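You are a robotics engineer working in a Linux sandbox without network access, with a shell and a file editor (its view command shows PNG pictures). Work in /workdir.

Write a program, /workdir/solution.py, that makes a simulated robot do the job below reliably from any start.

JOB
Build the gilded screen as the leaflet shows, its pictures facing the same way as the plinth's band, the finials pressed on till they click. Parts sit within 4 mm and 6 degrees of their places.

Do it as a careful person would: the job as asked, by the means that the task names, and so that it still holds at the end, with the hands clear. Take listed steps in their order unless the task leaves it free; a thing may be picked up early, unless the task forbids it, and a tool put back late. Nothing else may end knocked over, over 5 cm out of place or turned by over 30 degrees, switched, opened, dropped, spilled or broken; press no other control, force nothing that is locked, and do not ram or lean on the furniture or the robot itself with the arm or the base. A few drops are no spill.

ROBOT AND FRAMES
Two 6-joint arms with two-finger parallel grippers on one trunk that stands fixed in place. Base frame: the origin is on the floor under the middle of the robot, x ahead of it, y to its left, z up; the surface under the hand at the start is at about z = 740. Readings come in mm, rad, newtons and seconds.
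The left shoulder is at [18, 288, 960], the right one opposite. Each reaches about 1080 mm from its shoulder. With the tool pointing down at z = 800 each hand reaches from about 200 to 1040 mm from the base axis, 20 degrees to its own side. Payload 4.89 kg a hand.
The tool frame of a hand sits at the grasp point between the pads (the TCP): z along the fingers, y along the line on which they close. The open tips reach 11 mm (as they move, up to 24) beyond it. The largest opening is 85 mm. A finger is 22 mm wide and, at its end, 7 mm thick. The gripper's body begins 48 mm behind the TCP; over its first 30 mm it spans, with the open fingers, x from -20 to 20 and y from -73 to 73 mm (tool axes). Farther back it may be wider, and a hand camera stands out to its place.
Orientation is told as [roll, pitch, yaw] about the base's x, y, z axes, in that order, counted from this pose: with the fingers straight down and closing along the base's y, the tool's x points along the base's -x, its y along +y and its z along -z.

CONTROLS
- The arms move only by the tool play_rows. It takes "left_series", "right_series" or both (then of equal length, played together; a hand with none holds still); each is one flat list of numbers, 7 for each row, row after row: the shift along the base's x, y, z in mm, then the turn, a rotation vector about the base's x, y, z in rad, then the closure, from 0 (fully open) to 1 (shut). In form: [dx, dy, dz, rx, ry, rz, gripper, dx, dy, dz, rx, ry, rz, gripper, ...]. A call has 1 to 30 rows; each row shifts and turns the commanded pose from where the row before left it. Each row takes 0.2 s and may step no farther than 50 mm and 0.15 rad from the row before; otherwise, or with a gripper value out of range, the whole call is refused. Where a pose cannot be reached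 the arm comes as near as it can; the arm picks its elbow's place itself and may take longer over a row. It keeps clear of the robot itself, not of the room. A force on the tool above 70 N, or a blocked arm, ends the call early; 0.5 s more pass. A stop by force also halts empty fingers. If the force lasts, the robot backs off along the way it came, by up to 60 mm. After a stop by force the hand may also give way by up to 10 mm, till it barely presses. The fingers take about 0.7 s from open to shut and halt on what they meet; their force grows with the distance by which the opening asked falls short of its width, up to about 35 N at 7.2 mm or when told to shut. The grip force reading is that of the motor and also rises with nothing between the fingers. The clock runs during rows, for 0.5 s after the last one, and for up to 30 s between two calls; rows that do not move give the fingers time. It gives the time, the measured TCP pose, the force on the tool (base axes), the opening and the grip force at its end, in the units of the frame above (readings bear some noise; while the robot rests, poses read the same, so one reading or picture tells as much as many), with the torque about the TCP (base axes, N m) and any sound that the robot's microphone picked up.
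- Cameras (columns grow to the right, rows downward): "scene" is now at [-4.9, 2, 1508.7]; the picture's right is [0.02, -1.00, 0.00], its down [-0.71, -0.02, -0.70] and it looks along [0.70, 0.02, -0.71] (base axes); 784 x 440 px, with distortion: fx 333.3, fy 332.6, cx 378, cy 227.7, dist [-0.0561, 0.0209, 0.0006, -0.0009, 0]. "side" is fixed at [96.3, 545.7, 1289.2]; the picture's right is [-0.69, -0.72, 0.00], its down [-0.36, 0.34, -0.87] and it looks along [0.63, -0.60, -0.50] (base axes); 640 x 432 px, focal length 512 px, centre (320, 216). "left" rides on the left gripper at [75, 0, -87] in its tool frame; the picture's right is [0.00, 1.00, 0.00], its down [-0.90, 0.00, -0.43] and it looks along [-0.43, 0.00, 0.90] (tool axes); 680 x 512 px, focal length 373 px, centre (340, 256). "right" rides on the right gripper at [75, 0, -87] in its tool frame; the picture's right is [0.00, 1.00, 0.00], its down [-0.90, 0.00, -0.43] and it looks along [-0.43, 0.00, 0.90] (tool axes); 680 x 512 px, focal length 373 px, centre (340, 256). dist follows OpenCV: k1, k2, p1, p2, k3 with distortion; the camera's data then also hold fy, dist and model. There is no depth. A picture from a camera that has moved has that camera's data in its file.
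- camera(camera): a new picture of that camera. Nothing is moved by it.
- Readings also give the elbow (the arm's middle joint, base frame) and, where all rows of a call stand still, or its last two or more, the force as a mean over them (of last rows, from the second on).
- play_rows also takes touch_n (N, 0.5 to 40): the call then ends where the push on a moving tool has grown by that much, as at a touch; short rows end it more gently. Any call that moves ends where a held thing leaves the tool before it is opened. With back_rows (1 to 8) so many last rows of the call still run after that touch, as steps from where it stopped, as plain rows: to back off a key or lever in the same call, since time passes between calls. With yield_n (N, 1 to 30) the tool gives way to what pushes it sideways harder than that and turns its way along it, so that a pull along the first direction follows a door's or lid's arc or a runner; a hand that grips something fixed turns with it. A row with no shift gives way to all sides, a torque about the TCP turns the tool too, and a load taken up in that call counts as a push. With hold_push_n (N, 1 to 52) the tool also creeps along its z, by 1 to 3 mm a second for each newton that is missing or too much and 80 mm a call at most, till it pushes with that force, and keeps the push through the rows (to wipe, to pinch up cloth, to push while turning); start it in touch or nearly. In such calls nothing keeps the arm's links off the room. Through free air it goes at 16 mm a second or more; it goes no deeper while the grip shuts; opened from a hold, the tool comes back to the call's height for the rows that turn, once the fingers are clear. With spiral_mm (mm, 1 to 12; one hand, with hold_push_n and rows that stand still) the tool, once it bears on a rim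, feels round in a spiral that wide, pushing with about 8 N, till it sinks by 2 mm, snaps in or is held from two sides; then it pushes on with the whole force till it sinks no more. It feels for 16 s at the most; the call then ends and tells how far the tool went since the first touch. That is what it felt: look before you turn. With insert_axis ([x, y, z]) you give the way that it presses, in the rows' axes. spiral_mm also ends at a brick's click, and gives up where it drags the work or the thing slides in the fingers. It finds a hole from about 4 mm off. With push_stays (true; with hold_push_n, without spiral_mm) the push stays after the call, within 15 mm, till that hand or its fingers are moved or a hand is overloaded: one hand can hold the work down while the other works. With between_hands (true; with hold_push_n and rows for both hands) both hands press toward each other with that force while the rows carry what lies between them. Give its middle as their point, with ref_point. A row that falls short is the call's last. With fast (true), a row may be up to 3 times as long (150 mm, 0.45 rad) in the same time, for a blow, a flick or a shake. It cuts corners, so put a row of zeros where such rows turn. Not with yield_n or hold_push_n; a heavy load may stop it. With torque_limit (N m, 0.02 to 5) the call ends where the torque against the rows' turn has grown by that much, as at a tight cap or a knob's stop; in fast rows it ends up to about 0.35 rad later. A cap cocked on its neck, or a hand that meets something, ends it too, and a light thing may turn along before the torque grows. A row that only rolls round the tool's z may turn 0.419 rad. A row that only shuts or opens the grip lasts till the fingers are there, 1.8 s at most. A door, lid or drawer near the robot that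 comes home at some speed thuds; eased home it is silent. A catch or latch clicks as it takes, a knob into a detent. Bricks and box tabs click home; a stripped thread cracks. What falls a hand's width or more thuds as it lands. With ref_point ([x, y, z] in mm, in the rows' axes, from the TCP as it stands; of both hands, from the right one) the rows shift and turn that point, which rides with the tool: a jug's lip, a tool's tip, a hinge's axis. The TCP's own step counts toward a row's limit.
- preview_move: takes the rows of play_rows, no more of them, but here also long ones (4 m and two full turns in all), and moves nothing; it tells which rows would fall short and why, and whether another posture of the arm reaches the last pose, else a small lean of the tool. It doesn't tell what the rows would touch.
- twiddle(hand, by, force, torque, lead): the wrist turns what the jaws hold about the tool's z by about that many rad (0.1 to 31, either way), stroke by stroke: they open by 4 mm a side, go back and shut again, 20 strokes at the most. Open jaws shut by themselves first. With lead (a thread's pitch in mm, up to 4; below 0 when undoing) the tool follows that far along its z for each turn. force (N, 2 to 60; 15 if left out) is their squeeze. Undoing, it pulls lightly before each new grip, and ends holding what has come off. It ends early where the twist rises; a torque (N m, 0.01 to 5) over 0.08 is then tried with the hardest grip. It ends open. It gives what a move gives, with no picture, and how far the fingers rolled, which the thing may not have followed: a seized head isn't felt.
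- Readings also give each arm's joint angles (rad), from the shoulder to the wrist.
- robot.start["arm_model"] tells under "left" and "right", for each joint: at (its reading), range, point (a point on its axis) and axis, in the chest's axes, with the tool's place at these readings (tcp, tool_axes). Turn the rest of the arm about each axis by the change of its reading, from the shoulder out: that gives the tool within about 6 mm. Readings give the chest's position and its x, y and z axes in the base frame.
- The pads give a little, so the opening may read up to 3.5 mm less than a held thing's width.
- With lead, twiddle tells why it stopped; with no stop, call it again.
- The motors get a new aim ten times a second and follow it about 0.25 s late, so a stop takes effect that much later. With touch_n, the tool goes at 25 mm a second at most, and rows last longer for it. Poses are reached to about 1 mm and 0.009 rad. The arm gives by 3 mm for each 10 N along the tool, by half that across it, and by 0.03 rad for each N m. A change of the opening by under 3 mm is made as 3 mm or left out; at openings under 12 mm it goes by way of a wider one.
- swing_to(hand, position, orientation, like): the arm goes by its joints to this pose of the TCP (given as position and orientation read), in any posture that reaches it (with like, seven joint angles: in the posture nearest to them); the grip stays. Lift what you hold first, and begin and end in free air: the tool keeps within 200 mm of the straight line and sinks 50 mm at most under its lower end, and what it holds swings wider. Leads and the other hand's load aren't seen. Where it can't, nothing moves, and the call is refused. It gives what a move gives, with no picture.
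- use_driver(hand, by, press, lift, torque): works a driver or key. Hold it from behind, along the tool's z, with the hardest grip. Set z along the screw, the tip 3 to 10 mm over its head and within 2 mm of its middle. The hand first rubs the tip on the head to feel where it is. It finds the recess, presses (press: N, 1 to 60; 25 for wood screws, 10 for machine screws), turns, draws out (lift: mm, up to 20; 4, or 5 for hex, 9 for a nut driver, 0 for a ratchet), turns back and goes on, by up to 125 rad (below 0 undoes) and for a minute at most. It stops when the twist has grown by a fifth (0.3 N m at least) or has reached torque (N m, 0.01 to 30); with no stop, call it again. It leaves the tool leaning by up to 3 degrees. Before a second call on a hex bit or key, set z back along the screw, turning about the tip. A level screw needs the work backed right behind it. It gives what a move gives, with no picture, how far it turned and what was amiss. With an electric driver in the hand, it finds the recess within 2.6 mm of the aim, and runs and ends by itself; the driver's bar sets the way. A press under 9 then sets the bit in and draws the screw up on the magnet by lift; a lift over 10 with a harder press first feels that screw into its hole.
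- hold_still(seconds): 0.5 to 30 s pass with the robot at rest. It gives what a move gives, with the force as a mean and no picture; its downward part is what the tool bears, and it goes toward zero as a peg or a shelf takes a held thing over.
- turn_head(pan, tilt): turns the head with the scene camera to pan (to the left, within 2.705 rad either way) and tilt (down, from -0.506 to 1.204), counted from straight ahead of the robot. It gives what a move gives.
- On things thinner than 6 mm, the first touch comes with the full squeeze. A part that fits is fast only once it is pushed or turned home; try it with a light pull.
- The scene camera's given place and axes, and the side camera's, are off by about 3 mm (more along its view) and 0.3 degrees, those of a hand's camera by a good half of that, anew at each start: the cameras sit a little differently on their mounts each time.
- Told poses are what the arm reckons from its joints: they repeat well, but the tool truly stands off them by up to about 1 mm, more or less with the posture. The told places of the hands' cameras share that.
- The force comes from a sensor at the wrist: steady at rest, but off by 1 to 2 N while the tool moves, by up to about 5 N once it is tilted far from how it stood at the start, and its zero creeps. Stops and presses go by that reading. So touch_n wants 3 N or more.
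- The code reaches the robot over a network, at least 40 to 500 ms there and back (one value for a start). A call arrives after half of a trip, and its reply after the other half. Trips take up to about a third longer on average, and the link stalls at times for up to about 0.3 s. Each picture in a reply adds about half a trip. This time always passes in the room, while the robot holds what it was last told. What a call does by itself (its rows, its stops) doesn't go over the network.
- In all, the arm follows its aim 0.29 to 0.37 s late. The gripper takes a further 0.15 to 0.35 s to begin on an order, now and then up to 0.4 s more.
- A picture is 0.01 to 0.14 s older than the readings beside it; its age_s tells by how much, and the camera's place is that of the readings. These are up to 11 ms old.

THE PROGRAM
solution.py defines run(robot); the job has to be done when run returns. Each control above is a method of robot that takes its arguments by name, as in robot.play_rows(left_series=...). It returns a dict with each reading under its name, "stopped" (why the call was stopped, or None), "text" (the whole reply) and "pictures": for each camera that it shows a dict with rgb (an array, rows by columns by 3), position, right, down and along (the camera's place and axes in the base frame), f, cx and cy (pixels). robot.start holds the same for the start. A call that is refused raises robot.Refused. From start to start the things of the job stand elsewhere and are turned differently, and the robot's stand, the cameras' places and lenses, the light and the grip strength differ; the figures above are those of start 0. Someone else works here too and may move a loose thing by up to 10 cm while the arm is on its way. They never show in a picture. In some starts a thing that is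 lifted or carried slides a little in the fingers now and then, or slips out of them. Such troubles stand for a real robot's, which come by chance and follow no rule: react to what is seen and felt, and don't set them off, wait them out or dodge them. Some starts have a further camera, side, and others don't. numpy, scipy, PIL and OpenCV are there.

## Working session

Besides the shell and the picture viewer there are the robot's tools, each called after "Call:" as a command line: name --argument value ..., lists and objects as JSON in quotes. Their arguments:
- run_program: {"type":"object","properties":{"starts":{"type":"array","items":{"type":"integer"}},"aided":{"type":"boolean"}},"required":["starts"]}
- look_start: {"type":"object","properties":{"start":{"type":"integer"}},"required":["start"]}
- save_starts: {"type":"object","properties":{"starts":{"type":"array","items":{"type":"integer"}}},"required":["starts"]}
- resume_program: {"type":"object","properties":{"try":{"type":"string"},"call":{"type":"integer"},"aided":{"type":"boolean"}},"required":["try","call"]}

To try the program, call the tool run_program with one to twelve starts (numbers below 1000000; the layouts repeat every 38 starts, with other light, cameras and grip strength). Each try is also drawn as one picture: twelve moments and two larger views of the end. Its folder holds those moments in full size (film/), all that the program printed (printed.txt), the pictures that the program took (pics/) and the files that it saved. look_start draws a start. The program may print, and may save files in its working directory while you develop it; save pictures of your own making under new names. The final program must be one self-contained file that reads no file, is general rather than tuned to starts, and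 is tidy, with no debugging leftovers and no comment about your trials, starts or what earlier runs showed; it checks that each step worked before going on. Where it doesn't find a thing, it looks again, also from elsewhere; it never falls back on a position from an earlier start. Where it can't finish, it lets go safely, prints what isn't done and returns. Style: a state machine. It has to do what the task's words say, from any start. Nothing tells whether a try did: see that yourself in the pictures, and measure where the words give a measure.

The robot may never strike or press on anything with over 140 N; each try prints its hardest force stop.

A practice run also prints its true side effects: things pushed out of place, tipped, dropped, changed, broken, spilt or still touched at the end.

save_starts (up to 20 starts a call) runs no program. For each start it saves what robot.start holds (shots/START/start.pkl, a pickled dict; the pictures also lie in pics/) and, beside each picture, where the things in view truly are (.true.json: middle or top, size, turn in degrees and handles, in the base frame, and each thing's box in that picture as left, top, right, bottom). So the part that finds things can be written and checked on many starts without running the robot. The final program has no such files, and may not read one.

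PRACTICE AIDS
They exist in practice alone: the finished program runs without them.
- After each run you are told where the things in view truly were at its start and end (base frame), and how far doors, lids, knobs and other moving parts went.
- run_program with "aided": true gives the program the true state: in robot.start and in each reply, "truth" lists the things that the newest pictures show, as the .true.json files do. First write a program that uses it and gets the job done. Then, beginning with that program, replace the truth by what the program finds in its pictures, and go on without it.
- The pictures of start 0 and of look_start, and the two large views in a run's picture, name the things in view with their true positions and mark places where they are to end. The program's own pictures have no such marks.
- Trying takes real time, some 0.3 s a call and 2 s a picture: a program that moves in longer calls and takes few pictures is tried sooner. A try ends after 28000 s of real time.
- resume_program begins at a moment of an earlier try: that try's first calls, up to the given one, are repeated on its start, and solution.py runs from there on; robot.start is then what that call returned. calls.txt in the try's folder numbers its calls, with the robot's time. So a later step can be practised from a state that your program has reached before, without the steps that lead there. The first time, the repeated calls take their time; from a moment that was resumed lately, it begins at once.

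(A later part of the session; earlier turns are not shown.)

```bash
cd /workdir; grep -nE '^[A-Z_]+ call|PRINT|Trouble|plan|PLAN' runs/040_start251/log.txt | tail -70 | cut -c1-200; cat pl.py; cat rp.py
```

```text
796:  plan star panel -82.0 cost 1.22 sink 0 from [94.2 -245.9 10.6] [('right', 8, 30, [0.0, -1.1, 77.0], [0.0, 0.26, -0.97])]
797:APPROACH call 453 t 1430.2 real 2559
811:GRASP call 462 t 1461.2 real 2601
816:CARRY call 466 t 1472.5 real 2613
821:ALIGN call 470 t 1486.9 real 2633
834:PROBE call 480 t 1507.5 real 2669
836:INSERT call 481 t 1511.1 real 2672
839:RELEASE call 483 t 1518.9 real 2688
842:CHECK call 485 t 1525.4 real 2693
847:CHOOSE call 487 t 1525.4 real 2703
848:  plan beam 0.0 cost 2.04 sink 0 from [-129.1 0.8 -21.2] [('right', 28, 50, [0.0, 0.0, 29.1], [0.0, 0.0, -1.0])]
849:APPROACH call 487 t 1525.4 real 2711
861:GRASP call 494 t 1553.0 real 2748
866:CARRY call 498 t 1564.6 real 2759
869:ALIGN call 500 t 1575.2 real 2782
881:PROBE call 508 t 1598.2 real 2843
883:INSERT call 509 t 1601.8 real 2847
886:RELEASE call 511 t 1607.2 real 2855
889:CHECK call 513 t 1613.9 real 2862
894:CHOOSE call 515 t 1613.9 real 2866
895:  plan finial -123.0 cost 1.36 sink 0 from [-125.7 309.8 -16.4] [('right', 20.8, 42.8, [0.0, 0.0, 33.3], [0.0, 0.0, -1.0])]
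896:APPROACH call 515 t 1613.9 real 2941
923:GRASP call 523 t 1669.9 real 2995
928:CARRY call 527 t 1682.7 real 3008
932:ALIGN call 530 t 1698.4 real 3035
943:PROBE call 538 t 1715.1 real 3071
945:INSERT call 539 t 1718.6 real 3075
947:SNAP call 540 t 1721.5 real 3082
949:RELEASE call 541 t 1725.5 real 3093
952:CHECK call 543 t 1732.0 real 3100
957:CHOOSE call 545 t 1732.0 real 3106
958:  plan finial -41.0 cost 3.59 sink 0 from [-151.7 378.9 -19.1] [('left', 20.8, 42.8, [-17.0, 0.0, 20.5], [1.0, -0.0, 0.0])]
959:APPROACH call 545 t 1732.0 real 3122
1000:GRASP call 551 t 1767.6 real 3179
1005:CARRY call 555 t 1783.4 real 3193
1011:ALIGN call 560 t 1804.0 real 3223
1020:PROBE call 566 t 1813.0 real 3249
1022:INSERT call 567 t 1821.2 real 3258
1024:SNAP call 568 t 1824.0 real 3266
1026:RELEASE call 569 t 1828.0 real 3279
1029:CHECK call 571 t 1834.5 real 3286
1034:CHOOSE call 573 t 1834.5 real 3295
1035:  plan finial 41.0 cost 6.92 sink 0 from [-186.3 319.2 -30.9] [('left', 35, 40, [-17.0, 7.0, 17.5], [1.0, 0.0, 0.0])]
1036:APPROACH call 573 t 1834.5 real 3352
1080:GRASP call 580 t 1917.5 real 3530
1085:SET_DOWN call 584 t 1949.2 real 3548
1090:  PRINT Looking for the finial again.
1091:SEARCH call 588 t 1966.8 real 3567
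1105:CHOOSE call 600 t 2014.0 real 3622
1106:  plan finial 123.0 cost 3.59 sink 0 from [-132.4 72.3 -20.3] [('right', 20.8, 42.8, [-17.0, 0.0, 20.5], [1.0, -0.0, 0.0])]
1107:APPROACH call 600 t 2014.0 real 3632
1147:GRASP call 605 t 2043.6 real 3660
1152:CARRY call 609 t 2058.8 real 3669
1156:ALIGN call 612 t 2072.0 real 3683
1165:PROBE call 618 t 2081.0 real 3698
1167:INSERT call 619 t 2088.4 real 3703
1169:SNAP call 620 t 2091.4 real 3709
1171:RELEASE call 621 t 2095.2 real 3718
1174:CHECK call 623 t 2102.6 real 3725
1179:CHOOSE call 625 t 2102.6 real 3729
1180:SURVEY call 625 t 2102.6 real 3740
1245:CHOOSE call 670 t 2232.3 real 3863
1246:SURVEY call 670 t 2232.3 real 3878
1310:CHOOSE call 712 t 2366.6 real 4025
1311:SURVEY call 712 t 2366.6 real 4040
1378:CHOOSE call 757 t 2509.0 real 4183
1379:SURVEY call 757 t 2509.0 real 4199
1448:CHOOSE call 804 t 2667.8 real 4354
1449:FINISH call 804 t 2667.8 real 4369
1450:  PRINT Not done, or not seen in place: finial, crest.
"""plans for loose parts near the board's edge, with noise"""
from rp import *
import sys
part_=int(sys.argv[1]); rng=np.random.default_rng(part_)
best={}
for d in sorted(glob.glob('runs/*')):
    if os.path.exists(d+'/rec.pkl') and int(d[5:8]) in (19,20,21,22,23,24,25,26,27,28,29):
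        R=pickle.load(open(d+'/rec.pkl','rb'))
        if R.get('resume') or not R['snaps']: continue
        best[int(d.split('start')[1])%38]=d[5:]
new={}
for t in 'abc':
    if os.path.exists(f'/tmp/sv_{t}.pkl'):
        for run,parts in pickle.load(open(f'/tmp/sv_{t}.pkl','rb')).items(): new[int(run.split('start')[1])%38]=parts
for L in sorted(best)[part_::2]:
    r=Run(best[L]); n=min(r.R['snaps']); j=r.job(n+1); sc=j.scene
    if L in new and sum(p[0]=='finial' for p in new[L])==4:
        sc.parts=[p for p in sc.parts if p.kind is not FINIAL]+[Part(FINIAL,p[1]) for p in new[L] if p[0]=='finial']
    out=[]
    for step,kind in ((2,RAIL),(4,BEAM),(5,FINIAL)):
        for st in sc.steps[:step]:
            for s in st: s.filled=True
        sc.parts=[p for p in sc.parts if not sc.built(p.kind)]
        for p in [p for p in sc.parts if p.kind is kind]:
            loc=apply(inverse(sc.jig)@p.pose,p.kind.shape.points)
            if loc[:,2].min()>-35 or inward(loc,BOARD).max()<-22: continue
            base=p.pose; res=''
            for k in range(4):
                p.pose=base if k==0 else shifted(base,rng.normal(0,1.5,3))
                slot=sc.steps[step][-1]; code='X'
                for sq in SQUEEZES:
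                    pl=best_plan([[Planner(j.hands,sc,p,slot,sq)]])
                    if pl: code=('a' if pl.twin is None else 'd' if len(pl.legs)==1 else 'r'); code=code.upper() if sq else code; break
                res+=code
            p.pose=base
            out.append(f"{kind.name[0]}{apply(inverse(sc.jig),p.centre).round().astype(int).tolist()}{'N' if kind is FINIAL and p.pose[2,2]<-.3 else ''}:{res}")
    print(L,*out,flush=True)
"""offline access to a recorded run"""
from dv import *
STOP_AT=99; RESUME=None
exec(compile(open('/workdir/src/z_dev.py').read(),'z_dev.py','exec'))
class Run:
    def __init__(s,name):
        s.dir=glob.glob(f'/workdir/runs/{name}*')[0] if not os.path.isdir(f'/workdir/runs/{name}') else f'/workdir/runs/{name}'
        s.R=pickle.load(open(s.dir+'/rec.pkl','rb')); s.rep=s.R['replies']
        files=[f for f in sorted(glob.glob(s.dir+'/pics/*.png'),key=lambda f:int(os.path.basename(f).split('_')[0])) if not os.path.basename(f).startswith('000_')]
        cams=[i+1 for i,(n,r) in enumerate(s.rep) if n=='camera']; s.files=dict(zip(cams,files[-len(cams):]))
    def reply(s,n):
        name,r=s.rep[n-1]; r=copy.deepcopy(r)
        if name=='camera':
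            for p in r['pictures'].values(): p['rgb']=cv2.imread(s.files[n])[:,:,::-1].copy()
        return r
    def job(s,n):
        """the job with the newest snapshot before call n and the readings after call n-1"""
        class Rob:
            start=dict(s.R['start']); Refused=ZeroDivisionError
            def __getattr__(r,name):
                def call(**k):
                    r.n+=1; assert s.rep[r.n-1][0]==name,(r.n,name,s.rep[r.n-1][0]); return s.reply(r.n)
                return call
        rob=Rob(); rob.n=n-1; j=Job(rob); ks=[k for k in s.R['snaps'] if k<n]
        if ks: restore(j,s.R['snaps'][max(ks)])
        for name,r in s.rep[:n-1]:
            if name!='refused': j.link.readings.update(r)
        return j
    def view(s,n):
        j=s.job(n); side=list(s.rep[n-1][1]['pictures'])[0]
        return j.hands[side=='right'].look() if side!='scene' else View(s.reply(n)['pictures']['scene'])
```

```bash
cd /workdir; sed -n 1034,1260p runs/040_start251/log.txt | grep -v 'camera {' | grep -v '^  paint' | cut -c1-200; ls runs/040_start251
```

```text
CHOOSE call 573 t 1834.5 real 3295
  plan finial 41.0 cost 6.92 sink 0 from [-186.3 319.2 -30.9] [('left', 35, 40, [-17.0, 7.0, 17.5], [1.0, 0.0, 0.0])]
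APPROACH call 573 t 1834.5 real 3352
   #574 r 16 rows [-338.0 -454.0 42.0]  -> [440.6 -590.6 1099.9] F [1.4 0.5 0.5] w 85.3  
   #575 l 2 rows [0.0 0.0 0.0]  -> [678.3 -135.8 963.3] F [3.8 3.1 -1.4] w 85.3  
   #576 l 21 rows [-87.0 408.0 -148.0]  -> [590.9 272.5 815.3] F [0.6 -0.8 -1.7] w 85.3  
  follow finial True q 0.52 [-0.9 -0.3 2.8 1.3 0.0 -0.1]
   #578 l 2 rows [0.0 0.0 0.0]  -> [591.0 272.4 815.3] F [0.8 -0.9 -1.8] w 49.1  
   #579 l 11 rows [-21.0 -49.0 -11.0]  -> [570.2 222.9 804.6] F [-0.4 1.1 1.1] w 49.1  
  follow finial True q 0.5 [1.3 0.2 -2.6 0.1 -0.0 -0.0]
GRASP call 580 t 1917.5 real 3530
   #581 l 2 rows [1.0 -2.0 -1.0]  -> [571.3 221.1 803.8] F [-0.4 1.0 1.2] w 49.1  
   #582 l 13 rows [-1.0 3.0 -35.0] {'touch_n': 5} -> [569.8 223.4 768.6] F [-0.2 0.8 1.4] w 49.1  
   #583 l 2 rows [0.0 0.0 0.0]  -> [569.8 223.6 768.5] F [-0.5 1.0 1.3] w 34.8  
   #584 l 7 rows [0.0 0.0 40.0]  -> [569.9 223.7 809.2] F [-0.3 0.9 1.0] w 34.8  
SET_DOWN call 584 t 1949.2 real 3548
   #585 l 17 rows [64.0 -239.0 6.0]  -> [633.4 -14.8 814.8] F [-0.4 1.4 0.6] w 34.8  
   #586 l 25 rows [1.0 0.0 -47.0] {'touch_n': 4} -> [633.9 -15.0 780.6] F [0.1 0.7 1.6] w 34.8 stopped in row 20 (left hand): touch 
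   #587 l 2 rows [0.0 0.0 0.0]  -> [633.9 -15.0 780.6] F [0.0 0.7 1.4] w 44.0  
   #588 l 17 rows [-6.0 -0.2 71.7] {'touch_n': 8} -> [628.5 -14.9 852.8] F [-0.3 1.0 0.6] w 44.0  
  PRINT Looking for the finial again.
SEARCH call 588 t 1966.8 real 3567
   #589 l 18 rows [-188.0 605.0 247.0]  -> [439.5 590.4 1099.3] F [0.1 0.2 1.0] w 44.0  
   #590 l 2 rows [0.0 0.0 0.0]  -> [439.6 590.4 1099.3] F [0.0 0.5 1.3] w 85.3  
   #591 l 17 rows [109.0 -581.0 -169.0]  -> [548.1 9.6 929.1] F [0.1 1.8 0.8] w 85.3  
   #593 l 8 rows [130.0 16.0 7.0]  -> [678.8 26.0 935.8] F [-0.5 0.0 0.8] w 85.3  
   #595 l 23 rows [-239.0 564.0 164.0]  -> [438.1 588.9 1101.2] F [-0.3 0.5 0.7] w 85.3  
   #596 r 16 rows [144.0 522.0 -164.0]  -> [584.1 -68.8 936.4] F [1.3 -0.2 0.6] w 85.3  
   #598 r 14 rows [94.0 0.0 0.0]  -> [678.4 -69.1 936.0] F [1.1 -0.2 0.5] w 85.3  
   #600 r 22 rows [-238.0 -521.0 164.0]  -> [440.3 -589.7 1099.9] F [1.6 0.6 0.5] w 85.3  
  search finial False [([81.0, 42.0, -21.0], 0.44), ([-132.0, 72.0, -20.0], 0.59)] 7s
CHOOSE call 600 t 2014.0 real 3622
  plan finial 123.0 cost 3.59 sink 0 from [-132.4 72.3 -20.3] [('right', 20.8, 42.8, [-17.0, 0.0, 20.5], [1.0, -0.0, 0.0])]
APPROACH call 600 t 2014.0 real 3632
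   #601 r 19 rows [217.0 610.0 -274.0]  -> [658.1 20.7 826.0] F [0.9 -1.4 0.7] w 85.3  
  follow finial True q 0.73 [-1.6 2.0 -0.3 1.2 -0.0 -0.1]
   #603 r 2 rows [0.0 0.0 0.0]  -> [658.3 20.5 826.2] F [0.8 -1.3 0.7] w 43.2  
   #604 r 10 rows [-25.0 -41.0 -10.0]  -> [633.3 -20.9 817.4] F [1.4 0.3 0.7] w 43.2  
  follow finial True q 0.7 [0.8 -1.7 0.1 -0.1 -0.0 0.0]
GRASP call 605 t 2043.6 real 3660
   #606 r 2 rows [0.0 -2.0 -2.0]  -> [633.2 -22.8 814.2] F [1.3 0.4 0.7] w 43.2  
   #607 r 13 rows [4.0 0.0 -34.0] {'touch_n': 5} -> [637.0 -23.1 780.8] F [1.2 -0.1 0.8] w 43.2  
   #608 r 2 rows [0.0 0.0 0.0]  -> [637.0 -23.1 780.9] F [1.8 0.0 0.8] w 20.8  
   #609 r 7 rows [0.0 0.0 40.0]  -> [637.2 -22.9 821.2] F [1.3 -0.3 0.1] w 20.8  
CARRY call 609 t 2058.8 real 3669
   #610 r 14 rows [70.0 51.0 174.0]  -> [707.1 28.0 995.8] F [-0.8 -2.5 0.3] w 20.8  
   #611 r 3 rows [40.0 0.0 -1.0]  -> [747.0 27.5 994.2] F [-1.4 -2.0 0.4] w 20.8  
   #612 l 18 rows [338.0 -560.0 -45.0]  -> [777.0 29.0 1057.3] F [0.0 1.0 1.0] w 85.3  
ALIGN call 612 t 2072.0 real 3683
  measure 2 q 0.63 off [0.7 -0.9 43.8 -2.2 -0.3] moved [1.4 0.1 0.2 0.2 -2.2 -0.1] anchor [-0.0 0.3] jig [764.7 -94.9 782.4 0.0] 3s
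   #615 r 2 rows [0.0 1.0 1.0]  -> [747.1 28.4 995.4] F [-0.8 -1.8 0.6] w 20.8  
   #616 r 9 rows [0.0 0.0 -28.0] {'touch_n': 8} -> [747.1 28.7 967.4] F [-0.6 -2.1 0.8] w 20.8  
  measure 2 q 0.63 off [-0.0 0.2 16.0 0.1 -0.0] moved [0.1 -0.3 -0.4 -0.0 0.0 -0.1] anchor [-0.5 0.2] jig [765.0 -95.0 782.4 -0.1] 2s
PROBE call 618 t 2081.0 real 3698
   #619 r 12 rows [0.0 0.0 -10.0] {'touch_n': 5} -> [747.0 28.6 957.9] F [-0.7 -2.0 0.6] w 20.8  
INSERT call 619 t 2088.4 real 3703
   #620 r 14 rows [0.0 0.0 -12.0] {'touch_n': 5} -> [746.5 28.6 953.4] F [-0.6 -2.2 2.4] w 20.8 stopped in row 10 (right hand): touch 
SNAP call 620 t 2091.4 real 3709
   #621 r 16 rows [0.0 0.0 -14.0] {'touch_n': 20} -> [747.1 28.7 951.8] F [-0.3 -2.6 5.4] w 20.8 stopped in row 14 (right hand): touch {'heard': 'snap'}
RELEASE call 621 t 2095.2 real 3718
   #622 r 2 rows [0.0 0.0 0.0]  -> [746.9 28.6 951.8] F [-0.8 -2.2 0.8] w 30.5  
   #623 r 17 rows [-70.0 -0.1 6.6] {'touch_n': 8} -> [677.4 29.0 957.7] F [-0.6 -1.9 0.5] w 30.5  
CHECK call 623 t 2102.6 real 3725
  measure 2 q 0.6 off [-0.1 0.3 1.4 0.1 0.2] moved [-0.7 0.2 1.1 -0.2 0.1 -0.0] anchor [-0.0 0.0] jig [764.4 -95.1 782.4 -0.1] 2s
CHOOSE call 625 t 2102.6 real 3729
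SURVEY call 625 t 2102.6 real 3740
   #626 l 18 rows [-337.0 560.0 43.0]  -> [439.6 589.3 1099.3] F [0.3 0.4 1.1] w 85.3  
   #627 r 19 rows [-237.0 -619.0 142.0]  -> [439.0 -589.8 1099.7] F [1.2 0.3 0.9] w 30.5  
   #628 l 10 rows [148.0 -280.0 -150.0]  -> [587.4 308.9 949.3] F [0.5 1.2 1.7] w 85.3  
   #630 l 4 rows [88.0 0.0 -13.0]  -> [676.0 308.7 936.3] F [0.8 1.9 1.3] w 85.3  
   #632 l 5 rows [-1.0 -140.0 0.0]  -> [674.1 169.4 936.3] F [1.1 2.1 1.3] w 85.3  
   #634 l 4 rows [-87.0 0.0 13.0]  -> [587.6 168.6 949.1] F [0.8 1.5 1.2] w 85.3  
   #636 l 8 rows [-34.0 -164.0 -13.0]  -> [552.9 4.9 935.8] F [1.0 2.0 1.3] w 85.3  
   #638 l 4 rows [92.0 -1.0 -20.0]  -> [645.4 4.5 915.6] F [1.2 2.8 1.5] w 85.3  
   #640 l 2 rows [-23.0 16.0 28.0]  -> [623.0 20.6 943.5] F [1.8 2.0 1.2] w 85.3  
   #641 l 8 rows [218.0 133.0 5.0]  -> [840.4 153.5 948.6] F [0.3 0.9 1.7] w 85.3  
   #643 l 8 rows [37.0 155.0 4.0]  -> [877.0 308.5 952.9] F [0.0 0.5 1.4] w 85.3  
   #645 l 20 rows [-36.0 -203.0 -5.0]  -> [841.5 104.6 947.6] F [0.2 -0.2 0.0] w 85.3  
   #647 l 18 rows [-402.0 485.0 152.0]  -> [439.4 588.8 1099.2] F [0.4 -0.4 1.4] w 85.3  
   #648 r 2 rows [0.0 0.0 0.0]  -> [439.3 -589.9 1099.4] F [1.3 -0.2 0.5] w 85.3  
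   #649 r 8 rows [147.0 181.0 -150.0]  -> [586.4 -409.2 949.9] F [1.2 -0.8 0.6] w 85.3  
   #651 r 4 rows [87.0 0.0 -14.0]  -> [673.4 -408.9 935.8] F [1.1 -0.6 0.5] w 85.3  
   #653 r 6 rows [1.0 170.0 0.0]  -> [674.4 -238.8 936.2] F [0.9 -0.9 0.4] w 85.3  
   #655 r 4 rows [-88.0 0.0 13.0]  -> [586.7 -239.6 948.8] F [1.2 -0.4 0.5] w 85.3  
   #657 r 8 rows [-34.0 186.0 -13.0]  -> [552.3 -53.0 935.8] F [0.8 -1.0 0.4] w 85.3  
   #659 r 4 rows [92.0 -1.0 -20.0]  -> [643.8 -53.6 915.1] F [0.2 -0.8 0.7] w 85.3  
   #661 r 9 rows [126.0 -186.0 143.0]  -> [770.0 -239.9 1058.7] F [1.0 -0.3 0.6] w 85.3  
   #662 r 5 rows [106.0 1.0 -106.0]  -> [876.5 -238.6 952.0] F [0.9 -0.2 0.8] w 85.3  
   #664 r 6 rows [-1.0 -171.0 0.0]  -> [875.7 -410.0 952.6] F [1.4 0.2 0.5] w 85.3  
   #666 r 16 rows [-9.0 267.0 0.0]  -> [867.3 -142.7 952.3] F [0.9 -0.5 0.0] w 85.3  
   #668 r 4 rows [-60.0 -21.0 64.0]  -> [806.4 -163.3 1016.5] F [1.6 0.0 0.4] w 85.3  
   #669 r 16 rows [-366.0 -427.0 84.0]  -> [440.4 -590.8 1100.4] F [1.5 0.2 0.5] w 85.3  
  follow crest True q 0.67 [-0.0 0.2 -0.2 0.0 0.0 -0.3]
  follow finial True q 0.63 [2.0 1.4 0.4 1.5 -0.0 -0.1]
CHOOSE call 670 t 2232.3 real 3863
SURVEY call 670 t 2232.3 real 3878
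   #671 l 9 rows [168.0 -227.0 -143.0]  -> [607.7 361.8 955.3] F [0.2 1.0 0.9] w 85.3  
   #673 l 4 rows [99.0 31.0 -10.0]  -> [707.1 393.1 945.4] F [0.2 0.7 0.0] w 85.3  
   #675 l 5 rows [0.0 -141.0 0.0]  -> [706.8 251.8 945.4] F [0.2 0.8 0.4] w 85.3  
   #677 l 4 rows [-99.0 -30.0 10.0]  -> [607.8 222.6 955.0] F [-0.1 0.5 0.9] w 85.3  
   #679 l 5 rows [0.0 -151.0 0.0]  -> [608.2 70.9 955.1] F [-0.3 0.7 0.9] w 85.3  
   #681 l 4 rows [98.0 32.0 -10.0]  -> [706.2 103.0 946.0] F [-0.1 0.2 0.3] w 85.3  
   #683 l 9 rows [141.0 68.0 7.0]  -> [846.3 171.2 952.2] F [0.0 1.2 1.7] w 85.3  
calls.txt
film
film.png
log.txt
pics
printed.txt
rec.pkl
solution.py
```

```bash
cd /workdir; cat src/g_scene.py
```

```text
# ------------------------------------------------------------------ finding things

def find_plinth(view):
    """Where a picture from afar most likely shows the plinth, and how well it matches there."""
    cells = np.array([650, 0, 740 - TABLE_TOP]) + lattice((X, 350, 5), (Y, 500, 5))
    cells = cells[view.sees(cells)]
    view.neutral = (0.08, 0.08, np.median(view.tint[..., 2]) + 0.2)
    share = np.mean([view.shows('dark', cells + shift) for shift in lattice((X, 25, 25), (Y, 25, 25))], 0)
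    guesses = []
    for tile in tiles(cells[share > 0.4], 120):
        frames = [pose(tile.mean(0), yaw * Z) for yaw in np.arange(-1.56, 1.57, 0.06)]
        guesses.append(scan(PLINTH, frames, tile - tile.mean(0), [view], 3)[0][1])
    fits = [refine(PLINTH, guess, [view], [8, 8, 1, 1e-3, 1e-3, 0.05]) for guess in guesses]
    return max(fits, key=lambda fit: fit[1], default=(None, 0))


def inward(points, support):
    """How far points lie within the outline of an upright box, seen from above."""
    middle, half = support
    return (half - np.abs(points - middle[:3, 3]))[..., :2].min(-1)


def tiles(points, size):
    """The points, sorted into squares."""
    _, labels = np.unique(np.floor(points[:, :2] / size), axis=0, return_inverse=True)
    return [points[labels.ravel() == label] for label in range(labels.max(initial=-1) + 1)]


def best_views(views, shape, frame, solids, most):
    """The views that show the most of a shape."""
    points = apply(frame, np.vstack([corners(shape.hull), shape.hull[0][0][:3, 3]]))
    middle = points.mean(0)
    worth = [view.sees(points, solids).mean() ** 2 / norm(middle - view.eye) for view in views]
    return [views[i] for i in np.argsort(worth)[::-1][:most] if worth[i] > 0.2 * max(worth)]


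def well_shown(part, views, solids):
    """Whether one of the views shows the greater half of a part."""
    points = apply(part.pose, part.kind.shape.points)
    return any(view.sees(points, solids).mean() > 0.5 for view in views)


def paint_share(kind, frame, views, solids, unseen=1):
    """The share of a part's painted faces that the views show in the right paint, if they show any."""
    right = seen = 0
    for view, (paint, points, normal) in itertools.product(views, kind.paints):
        points = apply(frame, points)
        keep = view.sees(points, solids)
        if normal is not None:
            keep &= unit(view.eye - points) @ (frame[:3, :3] @ normal) > 0.2
        if keep.any():
            right, seen = right + view.shows(paint, points[keep]).sum(), seen + keep.sum()
    return right / seen if seen else unseen


def motif_share(kind, frame, views, solids):
    """How far the views agree that a panel's motif lies as this pose has it, and not upside down."""
    right = seen = 0
    marks = [apply(about(frame, kind.centre, turn * frame[:3, 0]), kind.motif) for turn in (0, np.pi)]
    for view in views:
        plain, covered, bare = (sample(view.tint, view.project(points))[view.sees(points, solids)]
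                                for points in [apply(frame, kind.paints[0][1])] + marks)
        if len(plain) > 5 and unit(frame[:3, 3] - view.eye) @ frame[:3, 0] > 0.3:
            covered, bare = (np.linalg.norm(tints - np.median(plain, 0), axis=1) > 0.25 for tints in (covered, bare))
            right, seen = right + covered.sum() + (~bare).sum(), seen + len(covered) + len(bare)
    return right / (seen + 4)


def right_way_up(kind, frame, views, solids):
    """The pose of a part; that of a picture panel is turned round if the views clearly show it so."""
    if not kind.motif:
        return frame
    turns = [about(frame @ side, kind.centre, quarters * QUARTER * frame[:3, 0])
             for side in (UPRIGHT, HALF_TURN) for quarters in range(4)]
    shares = [motif_share(kind, turned, views, solids) for turned in turns]
    return turns[np.argmax(shares)] if max(shares) > max(shares[0] + 0.25, 0.65) else frame


def convincing(kind, quality, paint):
    """Whether edges and paint together show a part; a small one matches by chance more easily."""
    return paint > 0.15 and quality > 0.32 + 3 / kind.radius + 0.45 * max(0.7 - paint, 0)


def close_in(kind, shape, frame, views, solids, sigma, axes, steps):
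    """Scans for a part round a pose with ever finer steps, up to twice sigma along and about the axes."""
    extent = 2 * np.array(sigma, float)
    levers, axes = kind.levers(frame, axes), axes[:3, :3].T
    for step in steps:
        shifts = lattice(*((axis, most, step) for axis, most in zip(axes, extent)))
        turns = [0 * X] + [side * size * axis for axis, lever, most in zip(axes, levers, extent[3:])
                           for size in np.arange(1, most * lever / step + 0.3) * step / lever for side in (-1, 1)]
        frames = [about(frame, kind.centre, turn) for turn in turns]
        found = scan(shape, frames, shifts, views, 0.6 * step, solids, pull=0.003)
        frame = max(found, key=lambda entry: entry[0] - 0.05 * norm(turn_between(frame, entry[1])))[1]
        extent = np.minimum(extent, np.r_[[1.2 * step] * 3, 2.2 * step / levers])
    return frame


def polish(kind, shape, frame, views, solids, sigma, axes=UPRIGHT):
    """The best fit of a part within about twice sigma of a pose, and the share of its edges that match."""
    centre = apply(frame, kind.centre)
    step = 2.2 * np.mean([norm(view.eye - centre) / view.focal[0] for view in views])
    starts = [frame] + [close_in(kind, shape, frame, views, solids, sigma, axes, steps)
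                        for steps in ((step, step), (2 * step, 1.5 * step, step))]
    fits = [refine(shape, start, views, sigma, solids, axes, kind.centre) for start in starts]
    return max(fits, key=lambda fit: fit[1] - 0.4 * norm(turn_between(frame, fit[0])[:2]))


def best_polish(kind, frame, views, solids, sigmas, axes):
    """Fits a part within narrower and wider bounds; a fit farther off has to match better."""
    fits = [polish(kind, kind.shape, frame, views, solids, sigma, axes) for sigma in sigmas]
    return max(fits, key=lambda fit: fit[1] - min(0.01 * kind.moved(frame, fit[0]), 0.08))


def fit_held(kind, frame, views, solids, tool):
    """Fits a part between the pads of a tool; one that matches poorly may have slid or swung far."""
    near, quality = best_polish(kind, frame, views, solids, [kind.slack(1), kind.slack(3)], tool)
    if quality < 0.55:
        pads = apply(inverse(frame), tool[:3, 3])
        frames = [about(frame, pads, turn * tool[:3, 1]) for turn in np.arange(-0.6, 0.6, 2 / kind.radius)]
        rough = scan(kind.shape, frames, lattice((tool[:3, 0], 30, 2), (tool[:3, 2], 30, 2)), views, 1.5, solids)
        far, match = polish(kind, kind.shape, rough[0][1], views, solids, kind.slack(1), tool)
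        if match > quality + 0.15:
            return far, match
    return near, quality


def fit_resting(part, views, solids, level, upright, may_lean=True):
    """Fits a part that rests somewhere; it is taken to lean only if that matches clearly better."""
    kind, shape, frame = part.kind, part.shape, part.pose
    sigma, tilt = kind.sigma(frame, level, upright), kind.righting(frame)
    flat, quality = frame, -1
    if norm(tilt) < (0.5 if kind is FINIAL else 0.2):
        flat, quality = polish(kind, shape, about(frame, kind.centre, tilt), views, solids,
                               sigma * (1, 1, 1, 0.03, 0.03, 1))
    if may_lean:
        leaning, match = polish(kind, shape, frame, views, solids, sigma)
        if match > quality + 0.08:
            return kind.unrolled(leaning), match
    return kind.unrolled(flat), quality


def triangulate(rivals, views, solids, reach):
    """The rival that the last view shows best, and the views shifted by the few mm by which they miss it."""
    frame, _ = max((fit_resting(rival, views[-1:], solids, reach, 3) for rival in rivals), key=lambda fit: fit[1])
    part = Part(rivals[0].kind, frame, rivals[0].holder)
    frames = [fit_resting(part, [view], solids, 4, 4)[0] for view in views[:-1]] + [frame]
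    centres = [apply(frame, part.kind.centre) for frame in frames]
    sights = [unit(centre - view.eye) for centre, view in zip(centres, views)]
    across = [np.eye(3) - np.outer(sight, sight) for sight in sights]
    depth = (sum(sights[-1] @ flat @ (centre - centres[-1]) for flat, centre in zip(across, centres))
             / (sights[-1] @ sum(across) @ sights[-1] + 0.02))
    part, views = Part(part.kind, shifted(frames[-1], depth * sights[-1]), part.holder), list(map(copy.copy, views))
    for view, flat, centre in zip(views, across, centres):
        miss = flat @ (part.centre - centre)
        if norm(miss) < 6:
            view.camera = shifted(view.camera, miss)
    return part, views


def fit_each(part, views, solids, level, upright):
    """Fits a resting part; returns how well the worst view matches, and the pose as the last view has it."""
    frame, _ = fit_resting(part, views, solids, level, upright)
    frames, matches = zip(*(refine(part.shape, frame, [view], [0.7] * 3 + [1e-3] * 3, solids, reaches=(3, 2, 1.5))
                            for view in views))
    return min(matches), frames[-1]


def lies_farther_along(shape, frame, view, solids):
    """Whether a view shows a long part better elsewhere along its length, where its long edges match alike."""
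    rival = scan(shape, [frame], lattice((frame[:3, 1], 110, 1)), [view], 0.8, solids)[0][1]
    here, there = (refine(shape, start, [view], [1] * 3 + [1e-3] * 3, solids)[1] for start in (frame, rival))
    return apart(frame, rival) > 5 and there > here + 0.1


class Body:
    """A shape at a pose in a joint fit; sigma bounds how it may move about its pivot."""

    def __init__(self, shape, frame, blockers, sigma, pivot=None):
        self.shape, self.frame, self.blockers, self.sigma = shape, frame, blockers, sigma
        self.pivot = frame if pivot is None else pivot

    def moved(self, change):
        return self.pivot @ nudge(change) @ inverse(self.pivot) @ self.frame


def lock_on(view, bodies):
    """Shifts a camera across its view till the bodies' outlines lie on the picture's edges.

    Tells whether the picture shows enough of them for that; if not, the camera stays.
    A far shift has to match clearly better than a near one.
    """
    right, down = view.camera[:3, :2].T
    shifts, total = lattice((right, 27, 0.75), (down, 27, 0.75)), 0
    for body in bodies:
        points, normals = view.outline(body.shape, body.frame, body.blockers)
        total = total + view.score(apply(body.frame, points), normals, shifts, 0.6)
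    total = total * np.interp(np.linalg.norm(shifts, axis=1), (9, 13), (1, 0.75))
    best = shifts[total.argmax()]
    locked = total.max() > total[np.linalg.norm(shifts - best, axis=1) > 3].max() + 15
    if locked:
        view.camera = shifted(view.camera, -best)
    return locked


def fit_together(views, bodies):
    """Fits cameras and bodies to each other; returns the bodies' poses and how well each matches."""
    count = len(bodies)
    terms = [(view, body.shape, in_sight(view.eye, body.frame[:3, 3], body.shape.reach, body.blockers),
              lambda change, b=b, v=v: inverse(views[v].camera @ nudge(change[6 * (count + v):][:6]))
              @ bodies[b].moved(change[6 * b:][:6]))
             for b, body in enumerate(bodies) for v, view in enumerate(views)]
    sigma = [body.sigma for body in bodies] + [view.doubt for view in views]
    change, matches = adjust(terms, np.ravel(sigma), (3, 3, 2, 2, 1.5, 1.5))
    change, matches = change.reshape(-1, 6), matches.reshape(count, -1, 2).sum(1)
    for view, step in zip(views, change[count:]):
        view.camera = view.camera @ nudge(step)
    return [body.moved(step) for body, step in zip(bodies, change)], matches[:, 0] / (matches[:, 1] + 5)


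class Part:
    """A loose part: where it was last seen, in what holder, how well it matched, and whether a slot has caught it."""

    def __init__(self, kind, frame, holder=(), quality=0.0):
        self.kind, self.pose, self.holder, self.quality = kind, frame, list(holder), quality
        self.caught = False

    @property
    def shape(self):
        return self.kind.shape.within(self.holder)

    @property
    def hull(self):
        return placed(self.pose, self.kind.shape.hull)

    @property
    def centre(self):
        return apply(self.pose, self.kind.centre)

    def read_motif(self, views, solids):
        """Turns the part as its picture shows; one that stands turned is in no holder."""
        frame = right_way_up(self.kind, self.pose, views, solids)
        if frame is not self.pose:
            self.pose, self.holder = frame, []
            self.pose, self.quality = fit_resting(self, views, solids, 2, 2)


class Scene:
    """The jig with its slots, holders and leaflet, and the loose parts that are not in a hand."""

    def __init__(self, jig):
        self.jig, self.seen_from = jig, UPRIGHT
        self.steps = leaflet_steps()
        self.holders = []
        self.leaflet = placed(jig, [box((0, 110), (-330, 330), (0, 320), pose((135, 0, TABLE_TOP), 0.4 * Y))])
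        self.parts, self.last_poses = [], {}

    def built(self, *kinds):
        """The filled slots, of these kinds or of all."""
        return [slot for step in self.steps for slot in step if slot.filled and (slot.kind in kinds or not kinds)]

    def next_slots(self):
        """The empty slots of the first step that is not complete."""
        empty = ([slot for slot in step if not slot.filled] for step in self.steps)
        return next(filter(None, empty), [])

    def solids(self, *without, holders=True):
        """Boxes round all that stands on the board or the table, except for some parts or slots."""
        return (placed(self.jig, PLINTH.cores) + (self.holders if holders else [])
                + [solid for part in self.parts if part not in without for solid in part.hull]
                + [solid for slot in self.built() if slot not in without
                   for solid in placed(self.jig @ slot.seat, slot.kind.shape.hull)])

    def obstacles(self, *without):
        return self.solids(*without) + placed(self.jig, [BOARD, TABLE] + CLUTTER) + self.leaflet

    def ground(self, middle=(-40, 40, 0), reach=(260, 520)):
        """Points on which a part may rest: on the table, the board or the plinth."""
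        flat = np.array(middle) * (1, 1, 0) + lattice((X, reach[0], 3), (Y, reach[1], 3))
        layers, free = [], np.ones(len(flat), bool)
        for height, support in ((0, PLINTH.hull[0]), (BOARD_TOP, BOARD), (TABLE_TOP, TABLE)):
            layers.append(flat[free & (inward(flat, support) > -3)] + height * Z)
            free &= inward(flat, support) < 3
        points = apply(self.jig, np.vstack(layers))
        return points[distance_to(points + 20 * Z, self.leaflet) > -3]

    def heights(self, part):
        """How high the points of a part lie over the table, the board or the plinth."""
        points = apply(inverse(self.jig) @ part.pose, part.kind.shape.points)
        floor = np.full(len(points), TABLE_TOP)
        for height, support in ((BOARD_TOP, BOARD), (0, PLINTH.hull[0])):
            floor[inward(points, support) > 2] = height
        return points[:, 2] - floor

    def sunk(self, part):
        """How deep a part seems to reach into the table, the board or the plinth."""
        points = apply(inverse(self.jig) @ part.pose, part.kind.shape.points)
        return -distance_to(points, [TABLE, BOARD, PLINTH.hull[0]]).min()

    def settled(self, part):
        """The part's pose, cleared of the few mm by which it seems to float above or sink into its support."""
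        heights = [height for height in self.heights(part) if abs(height) < 4]
        return part.pose if part.holder else raised(part.pose, -min(heights, default=0))

    def free_spots(self):
        """Places on the board in front of the plinth, the freest first."""
        points = apply(self.jig, spots((-110, 0, BOARD_TOP), (X, 20, 20), (Y, 320, 40)))
        freedom = np.minimum(distance_to(points, self.solids()), 70) - 0.02 * np.abs(points[:, 1])
        return points[np.argsort(-freedom)]

    def find_jig(self, views):
        """Fits the plinth to pictures from nearby; tells whether they show it."""
        frames = [self.jig @ spin(Z, yaw) for yaw in np.arange(-4, 5) * 0.02]
        solids = self.solids()[len(PLINTH.cores):]
        frame = scan(PLINTH, frames, lattice((X, 24, 2), (Y, 24, 2)), views, 1.6, solids)[0][1]
        frame, quality = refine(PLINTH, frame, views, [3, 3, 3, 1e-4, 1e-4, 0.02], solids)
        if quality > 0.3:
            self.move_jig(frame)
            self.seen_from = UPRIGHT
        return quality > 0.3

    def move_jig(self, frame):
        """Notes the jig's pose; where the board has been pushed, what rests on it has gone along."""
        if apart(self.jig, frame) > 6:
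            way = frame @ inverse(self.jig)
            for part in self.parts:
                if inward(apply(inverse(self.jig), part.centre), BOARD) > 0:
                    part.pose = way @ part.pose
            self.holders = placed(way, self.holders)
        self.jig = frame

    def board_tint(self, views, default):
        """The colour in which these views show the bare board."""
        board = apply(self.jig, spots((-110, 0, BOARD_TOP), (X, 40, 10), (Y, 380, 10)))
        tints = [tint for view in views for tint in sample(view.tint, view.project(board))[view.sees(board)]]
        return np.median(tints, 0) if len(tints) > 50 else default

    def find_leaflet(self, views):
        frames = [self.jig @ pose((170, 0, TABLE_TOP + 7), yaw * Z) @ spin(Y, lean)
                  for yaw in np.arange(-5, 6) * 0.04 for lean in (0.42, 0.5, 0.58)]
        shifts = lattice((self.jig[:3, 0], 50, 5), (self.jig[:3, 1], 140, 4))
        frame = scan(LEAFLET, frames, shifts, views, 5, self.solids())[0][1]
        frame, quality = refine(LEAFLET, frame, views, [10, 10, 5, 0.01, 0.1, 0.05], reaches=(8, 6, 4, 3, 2))
        if quality > 0.35:
            self.leaflet = placed(frame, LEAFLET.hull)

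    def keys(self, kind, rest, ground):
        """Where the telling point of a resting part may be; a fallen part may reach out over the board's edge."""
        local = apply(inverse(self.jig), ground)
        if rest.holder:
            ground = ground[abs(local[:, 2] - BOARD_TOP) < 1]
        elif rest.fallen:
            ledge = (local[:, 2] < BOARD_TOP - 1) & (inward(local, BOARD) > -1.3 * kind.radius)
            ground = np.vstack([ground, ground[ledge] + (BOARD_TOP - TABLE_TOP) * Z])
        return ground + rest.key_height * Z

    def guesses(self, kind, rest, views, ground):
        """Rough poses wherever the views show the telling paint, the likeliest first."""
        solids = self.solids(holders=not rest.holder) + self.leaflet
        points = self.keys(kind, rest, ground)
        votes = np.array([view.shows(rest.paint, points) & view.sees(points) for view in views])
        points, votes = points[votes.any(0)], votes[:, votes.any(0)]
        seen = np.array([view.sees(points, solids) for view in views])
        points = points[(votes & seen).sum(0) > 0.35 * seen.sum(0)]
        shape = kind.shape.within(rest.holder)
        reach = np.hypot(*apply(rest.frame, corners(shape.hull))[:, :2].T).max()
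        yaws = np.linspace(-np.pi, np.pi, int(reach * 0.8) + 1, endpoint=False)
        if rest.holder:
            # The holders stand square to the plinth.
            yaws = turn_between(UPRIGHT, self.jig)[2] + np.arange(2 if kind.two_faced else 4) * QUARTER
        found = []
        for tile in tiles(points, 45):
            if len(tile) > 2:
                middle = tile.mean(0)
                frames = [pose(middle, yaw * Z) @ rest.frame for yaw in yaws]
                near = best_views(views, shape, frames[0], solids, 3)
                best = scan(shape, frames, tile - middle, near, 2.5, solids, 100)[:8]
                found += itertools.islice(((score, frame) for score, frame in best if score > 0.45
                                           and paint_share(kind, frame, near, solids, unseen=rest.fallen) >= 0.5), 2)
        return [frame for _, frame in sorted(found, key=lambda guess: -guess[0])]

    def missing(self, kind):
        return kind.count - len(self.built(kind)) - sum(part.kind is kind for part in self.parts)

    def forget(self, part):
        """Strikes a part off the list, but notes how it was turned."""
        self.parts = [other for other in self.parts if other is not part]
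        self.last_poses[part.kind] = part.pose

    def search(self, kind, rests, views, ground):
        """Adds the missing parts of a kind, as far as the views show them resting in one of these ways."""
        wanted, fits = self.missing(kind), []
        for rest in rests:
            solids, tried = self.solids(holders=not rest.holder), []
            for frame in self.guesses(kind, rest, views, ground):
                if len(tried) > 3 + 3 * wanted:
                    break
                part, near = Part(kind, frame, rest.holder), best_views(views, kind.shape, frame, solids, 4)
                if (well_shown(part, near, solids if rest.fallen else []) and gaps(part.hull[:1], solids).min() > -8
                        and sum(norm(part.centre - other) < 12 for other in tried) < 2):
                    tried.append(part.centre)
                    part.pose, part.quality = fit_resting(part, near, solids, 2.5, 2, may_lean=not rest.holder)
                    part.read_motif(near, solids)
                    paint = paint_share(kind, part.pose, near, solids, unseen=rest.fallen)
                    if (paint > 0.45 and convincing(kind, part.quality - rest.doubt, paint)
                            and self.sunk(part) < (5 if rest.fallen else 12)):
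                        rough = scan(part.shape, [part.pose], lattice(), near, 2, solids)[0][0]
                        fits.append((part.quality + rough + 0.5 * paint - rest.doubt, part))
        for _, part in sorted(fits, key=lambda fit: -fit[0]):
            if self.missing(kind) and gaps(part.hull[:1], self.solids(holders=not part.holder)).min() > -3.5:
                self.parts.append(part)
                if not part.holder:
                    part.pose = kind.as_before(part.pose, self.last_poses.get(kind, part.pose))
                for holder in placed(part.pose, part.holder):
                    self.holders = [old for old in self.holders if gaps([old], [holder])[0] > -8] + [holder]

    def take_stock(self, views, ground, thorough=True):
        """Forgets parts that have gone; looks for the missing ones as they usually rest, if thorough also as fallen."""
        for part in list(self.parts):
            near = best_views(views, part.kind.shape, part.pose, self.solids(part), 3)
            if (len(near) > 1 and np.linalg.norm(ground - part.centre, axis=1).min() < part.kind.radius + 30
                    and not self.follow(part, near[::-1], 1.5, 1)):
                self.forget(part)
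        for kind in KINDS * 2:
            if self.missing(kind):
                self.search(kind, [rest for rest in kind.rests if thorough or not rest.fallen], views, ground)

    def follow(self, part, views, level, upright):
        """Fits a loose part anew, as the last view has it; tells whether each view shows it there."""
        kind = part.kind
        solids = [solid for solid in self.solids(part) if distance_to(part.centre[None], [solid])[0] > 0]
        rivals = [Part(kind, frame, part.holder) for frame in kind.lookalikes(part.pose)]
        fits = [fit_each(rival, views, solids, level, upright) for rival in rivals]
        if max(quality for quality, _ in fits) < 0.55:
            fits.append(fit_each(*triangulate(rivals, views, solids, 2 + 2 * level), solids, 1.2, 1.2))
        fits = [(quality, paint_share(kind, frame, views, solids), frame) for quality, frame in fits]
        part.quality, paint, frame = max(fits, key=lambda fit: fit[0] + 0.5 * fit[1])
        built = [solid for slot in self.built(kind) for solid in placed(self.jig @ slot.seat, kind.shape.hull)]
        if (not convincing(kind, part.quality + 0.04, paint) or distance_to(apply(frame, [kind.centre]), built) < 0
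                or kind is BEAM and lies_farther_along(kind.shape, frame, views[-1], solids)):
            return False
        part.pose = frame
        part.read_motif(views, solids)
        return True

    def find_caught(self, part, slot, twin, views):
        """Looks for a part that is caught askew on its way into a slot; tells whether the views show it."""
        kind, seat, solids = part.kind, self.jig @ slot.seat @ twin, self.solids(slot)
        shifts, fits = lattice((X, 12, 2), (Y, 6, 2), (Z, 8, 2)), []
        rocking = np.minimum(16 / np.abs(kind.sole[:, :2]).max(0), 0.55)
        turns = lattice(*zip((Y, X, Z), (*rocking, 0.2), (2.5, 2.5, 5) / kind.levers(seat, seat)[[1, 0, 2]]))
        for height, start in itertools.product(np.arange(10, kind.stroke + 12, 16), kind.lookalikes(seat)[:2]):
            frames = [about(raised(start, height), kind.sole.mean(0), turn) for turn in turns]
            frame = scan(kind.shape, frames, shifts, views, 1.5, solids)[0][1]
            frame, quality = polish(kind, kind.shape, frame, views, solids, kind.sigma(frame, 2, 2))
            paint = paint_share(kind, frame, views, solids, unseen=0)
            if paint > 0.7 and convincing(kind, quality - 0.1, paint):
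                fits.append((quality + 0.5 * paint, frame))
        _, part.pose = max(fits, key=lambda fit: fit[0], default=(0, seat))
        return kind.moved(seat, part.pose) > 8

    def measure(self, views, slot, frame, tool=None):
        """Fits the cameras, the screen's frame and one part near its slot together.

        The part is in the fingers if the pose of a tool is given. All is then taken to be where the
        first view shows it; where that one doesn't show the screen, it goes by what its camera last
        saw. Returns the part's pose, the pose that its anchors leave for it, and the share of its
        edges that match.
        """
        kind, told = slot.kind, views[0].camera
        others = [other for other in self.built(POST, BEAM) if other is not slot]
        hull, solids = placed(frame, kind.shape.hull), self.solids(slot)
        bodies = [Body(PLINTH, self.jig, solids[len(PLINTH.cores):] + hull, [1e-4] * 6)]
        bodies += [Body(other.kind.shape, self.jig @ other.seat, self.solids(slot, other) + hull,
                        [0.5, 0.5, 0.2, 0.003, 0.003, 2 / other.kind.shape.hull[0][1][1] ** 2]) for other in others]
        for view in views[1:]:
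            before = view.eye
            if not lock_on(view, bodies):
                views = views[:1]
            elif norm(view.eye - before) > 7:
                views[0].camera, self.seen_from = shifted(told, view.eye - before), UPRIGHT
        if lock_on(views[0], bodies):
            self.seen_from = told
        elif apart(told, self.seen_from) < 100:
            views[0].doubt = 0.15 * views[0].doubt
        fit_together(views, bodies)
        if tool is None:
            sigmas, axes = [[0.3, 0.3, rise, 0.01, 0.01, 0.01] for rise in (1.5, kind.stroke / 2)], UPRIGHT
            frame, _ = best_polish(kind, frame, views, solids, sigmas, axes)
        else:
            sigmas, axes = [kind.slack(1)], tool
            frame, _ = fit_held(kind, views[0].camera @ inverse(told) @ frame, views, solids, tool)
        bodies.append(Body(kind.shape, frame, solids, sigmas[0], pose(apply(frame, kind.centre), axes[:3, :3])))
        frames, quality = fit_together(views, bodies)
        joint = apply(self.jig, slot.joint)
        offsets = [apply(frames[1 + others.index(other)] @ inverse(self.jig @ other.seat), joint) - joint
                   for other in slot.anchors]
        seat = shifted(self.jig @ slot.seat, np.mean(offsets or [0 * X], 0) * (1, 1, 0))
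        drift = told @ inverse(views[0].camera)
        level = pose(apply(drift, joint), turn_between(UPRIGHT, drift) * Z) @ pose(-joint)
        self.move_jig(raised(level @ self.jig, -level[2, 3]))
        for view in views:
            view.camera = level @ view.camera
        return level @ frames[-1], level @ seat, quality[-1]
```

```bash
cd /workdir; grep -nE 'search finial|plan finial' runs/040_start251/log.txt | cut -c1-260; cat runs/040_start251/printed.txt; for d in runs/*_start{23,61,99,137,175,213}; do echo $d; grep -nE 'search finial|plan finial' $d/log.txt 2>/dev/null| cut -c1-260; done
```

```text
60:  search finial False [([-154.0, 383.0, -22.0], 0.68), ([-186.0, 319.0, -34.0], 0.67), ([79.0, 47.0, -20.0], 0.61), ([-125.0, 310.0, -18.0], 0.54)] 14s
895:  plan finial -123.0 cost 1.36 sink 0 from [-125.7 309.8 -16.4] [('right', 20.8, 42.8, [0.0, 0.0, 33.3], [0.0, 0.0, -1.0])]
958:  plan finial -41.0 cost 3.59 sink 0 from [-151.7 378.9 -19.1] [('left', 20.8, 42.8, [-17.0, 0.0, 20.5], [1.0, -0.0, 0.0])]
1035:  plan finial 41.0 cost 6.92 sink 0 from [-186.3 319.2 -30.9] [('left', 35, 40, [-17.0, 7.0, 17.5], [1.0, 0.0, 0.0])]
1104:  search finial False [([81.0, 42.0, -21.0], 0.44), ([-132.0, 72.0, -20.0], 0.59)] 7s
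1106:  plan finial 123.0 cost 3.59 sink 0 from [-132.4 72.3 -20.3] [('right', 20.8, 42.8, [-17.0, 0.0, 20.5], [1.0, -0.0, 0.0])]
built 17 calls 804 t 2668 real 4369 cpu 1022 MB 345 INS:lily
runs/018_start23
52:  search finial False [([-152.0, 383.0, -18.0], 0.81), ([-185.0, 320.0, -29.0], 0.73), ([-122.0, 309.0, -17.0], 0.62), ([81.0, 43.0, -20.0], 0.58)] 4s
127:  search finial False [([-148.0, 379.0, -19.0], 0.77), ([-184.0, 318.0, -32.0], 0.75), ([-123.0, 310.0, -16.0], 0.61), ([81.0, 43.0, -20.0], 0.61)] 2s
597:  search finial False [([-153.0, 378.0, -20.0], 0.77), ([-189.0, 318.0, -32.0], 0.7), ([-127.0, 308.0, -17.0], 0.45), ([80.0, 44.0, -20.0], 0.55)] 2s
659:  search finial False [([-153.0, 378.0, -20.0], 0.79), ([-189.0, 318.0, -32.0], 0.71), ([-127.0, 309.0, -17.0], 0.59), ([80.0, 45.0, -21.0], 0.59)] 3s
796:  search finial False [([-148.0, 380.0, -21.0], 0.77), ([-184.0, 320.0, -32.0], 0.74), ([-122.0, 309.0, -18.0], 0.54), ([82.0, 42.0, -18.0], 0.48)] 2s
977:  search finial False [([-151.0, 375.0, -19.0], 0.41), ([-184.0, 319.0, -30.0], 0.55), ([-124.0, 308.0, -17.0], 0.41), ([83.0, 41.0, -17.0], 0.53)] 3s
runs/*_start61
runs/*_start99
runs/*_start137
runs/027_start175
61:  search finial False [([-154.0, 383.0, -19.0], 0.72), ([-186.0, 319.0, -32.0], 0.73), ([-125.0, 310.0, -16.0], 0.62), ([77.0, 46.0, -19.0], 0.6)] 10s
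runs/038_start213
```

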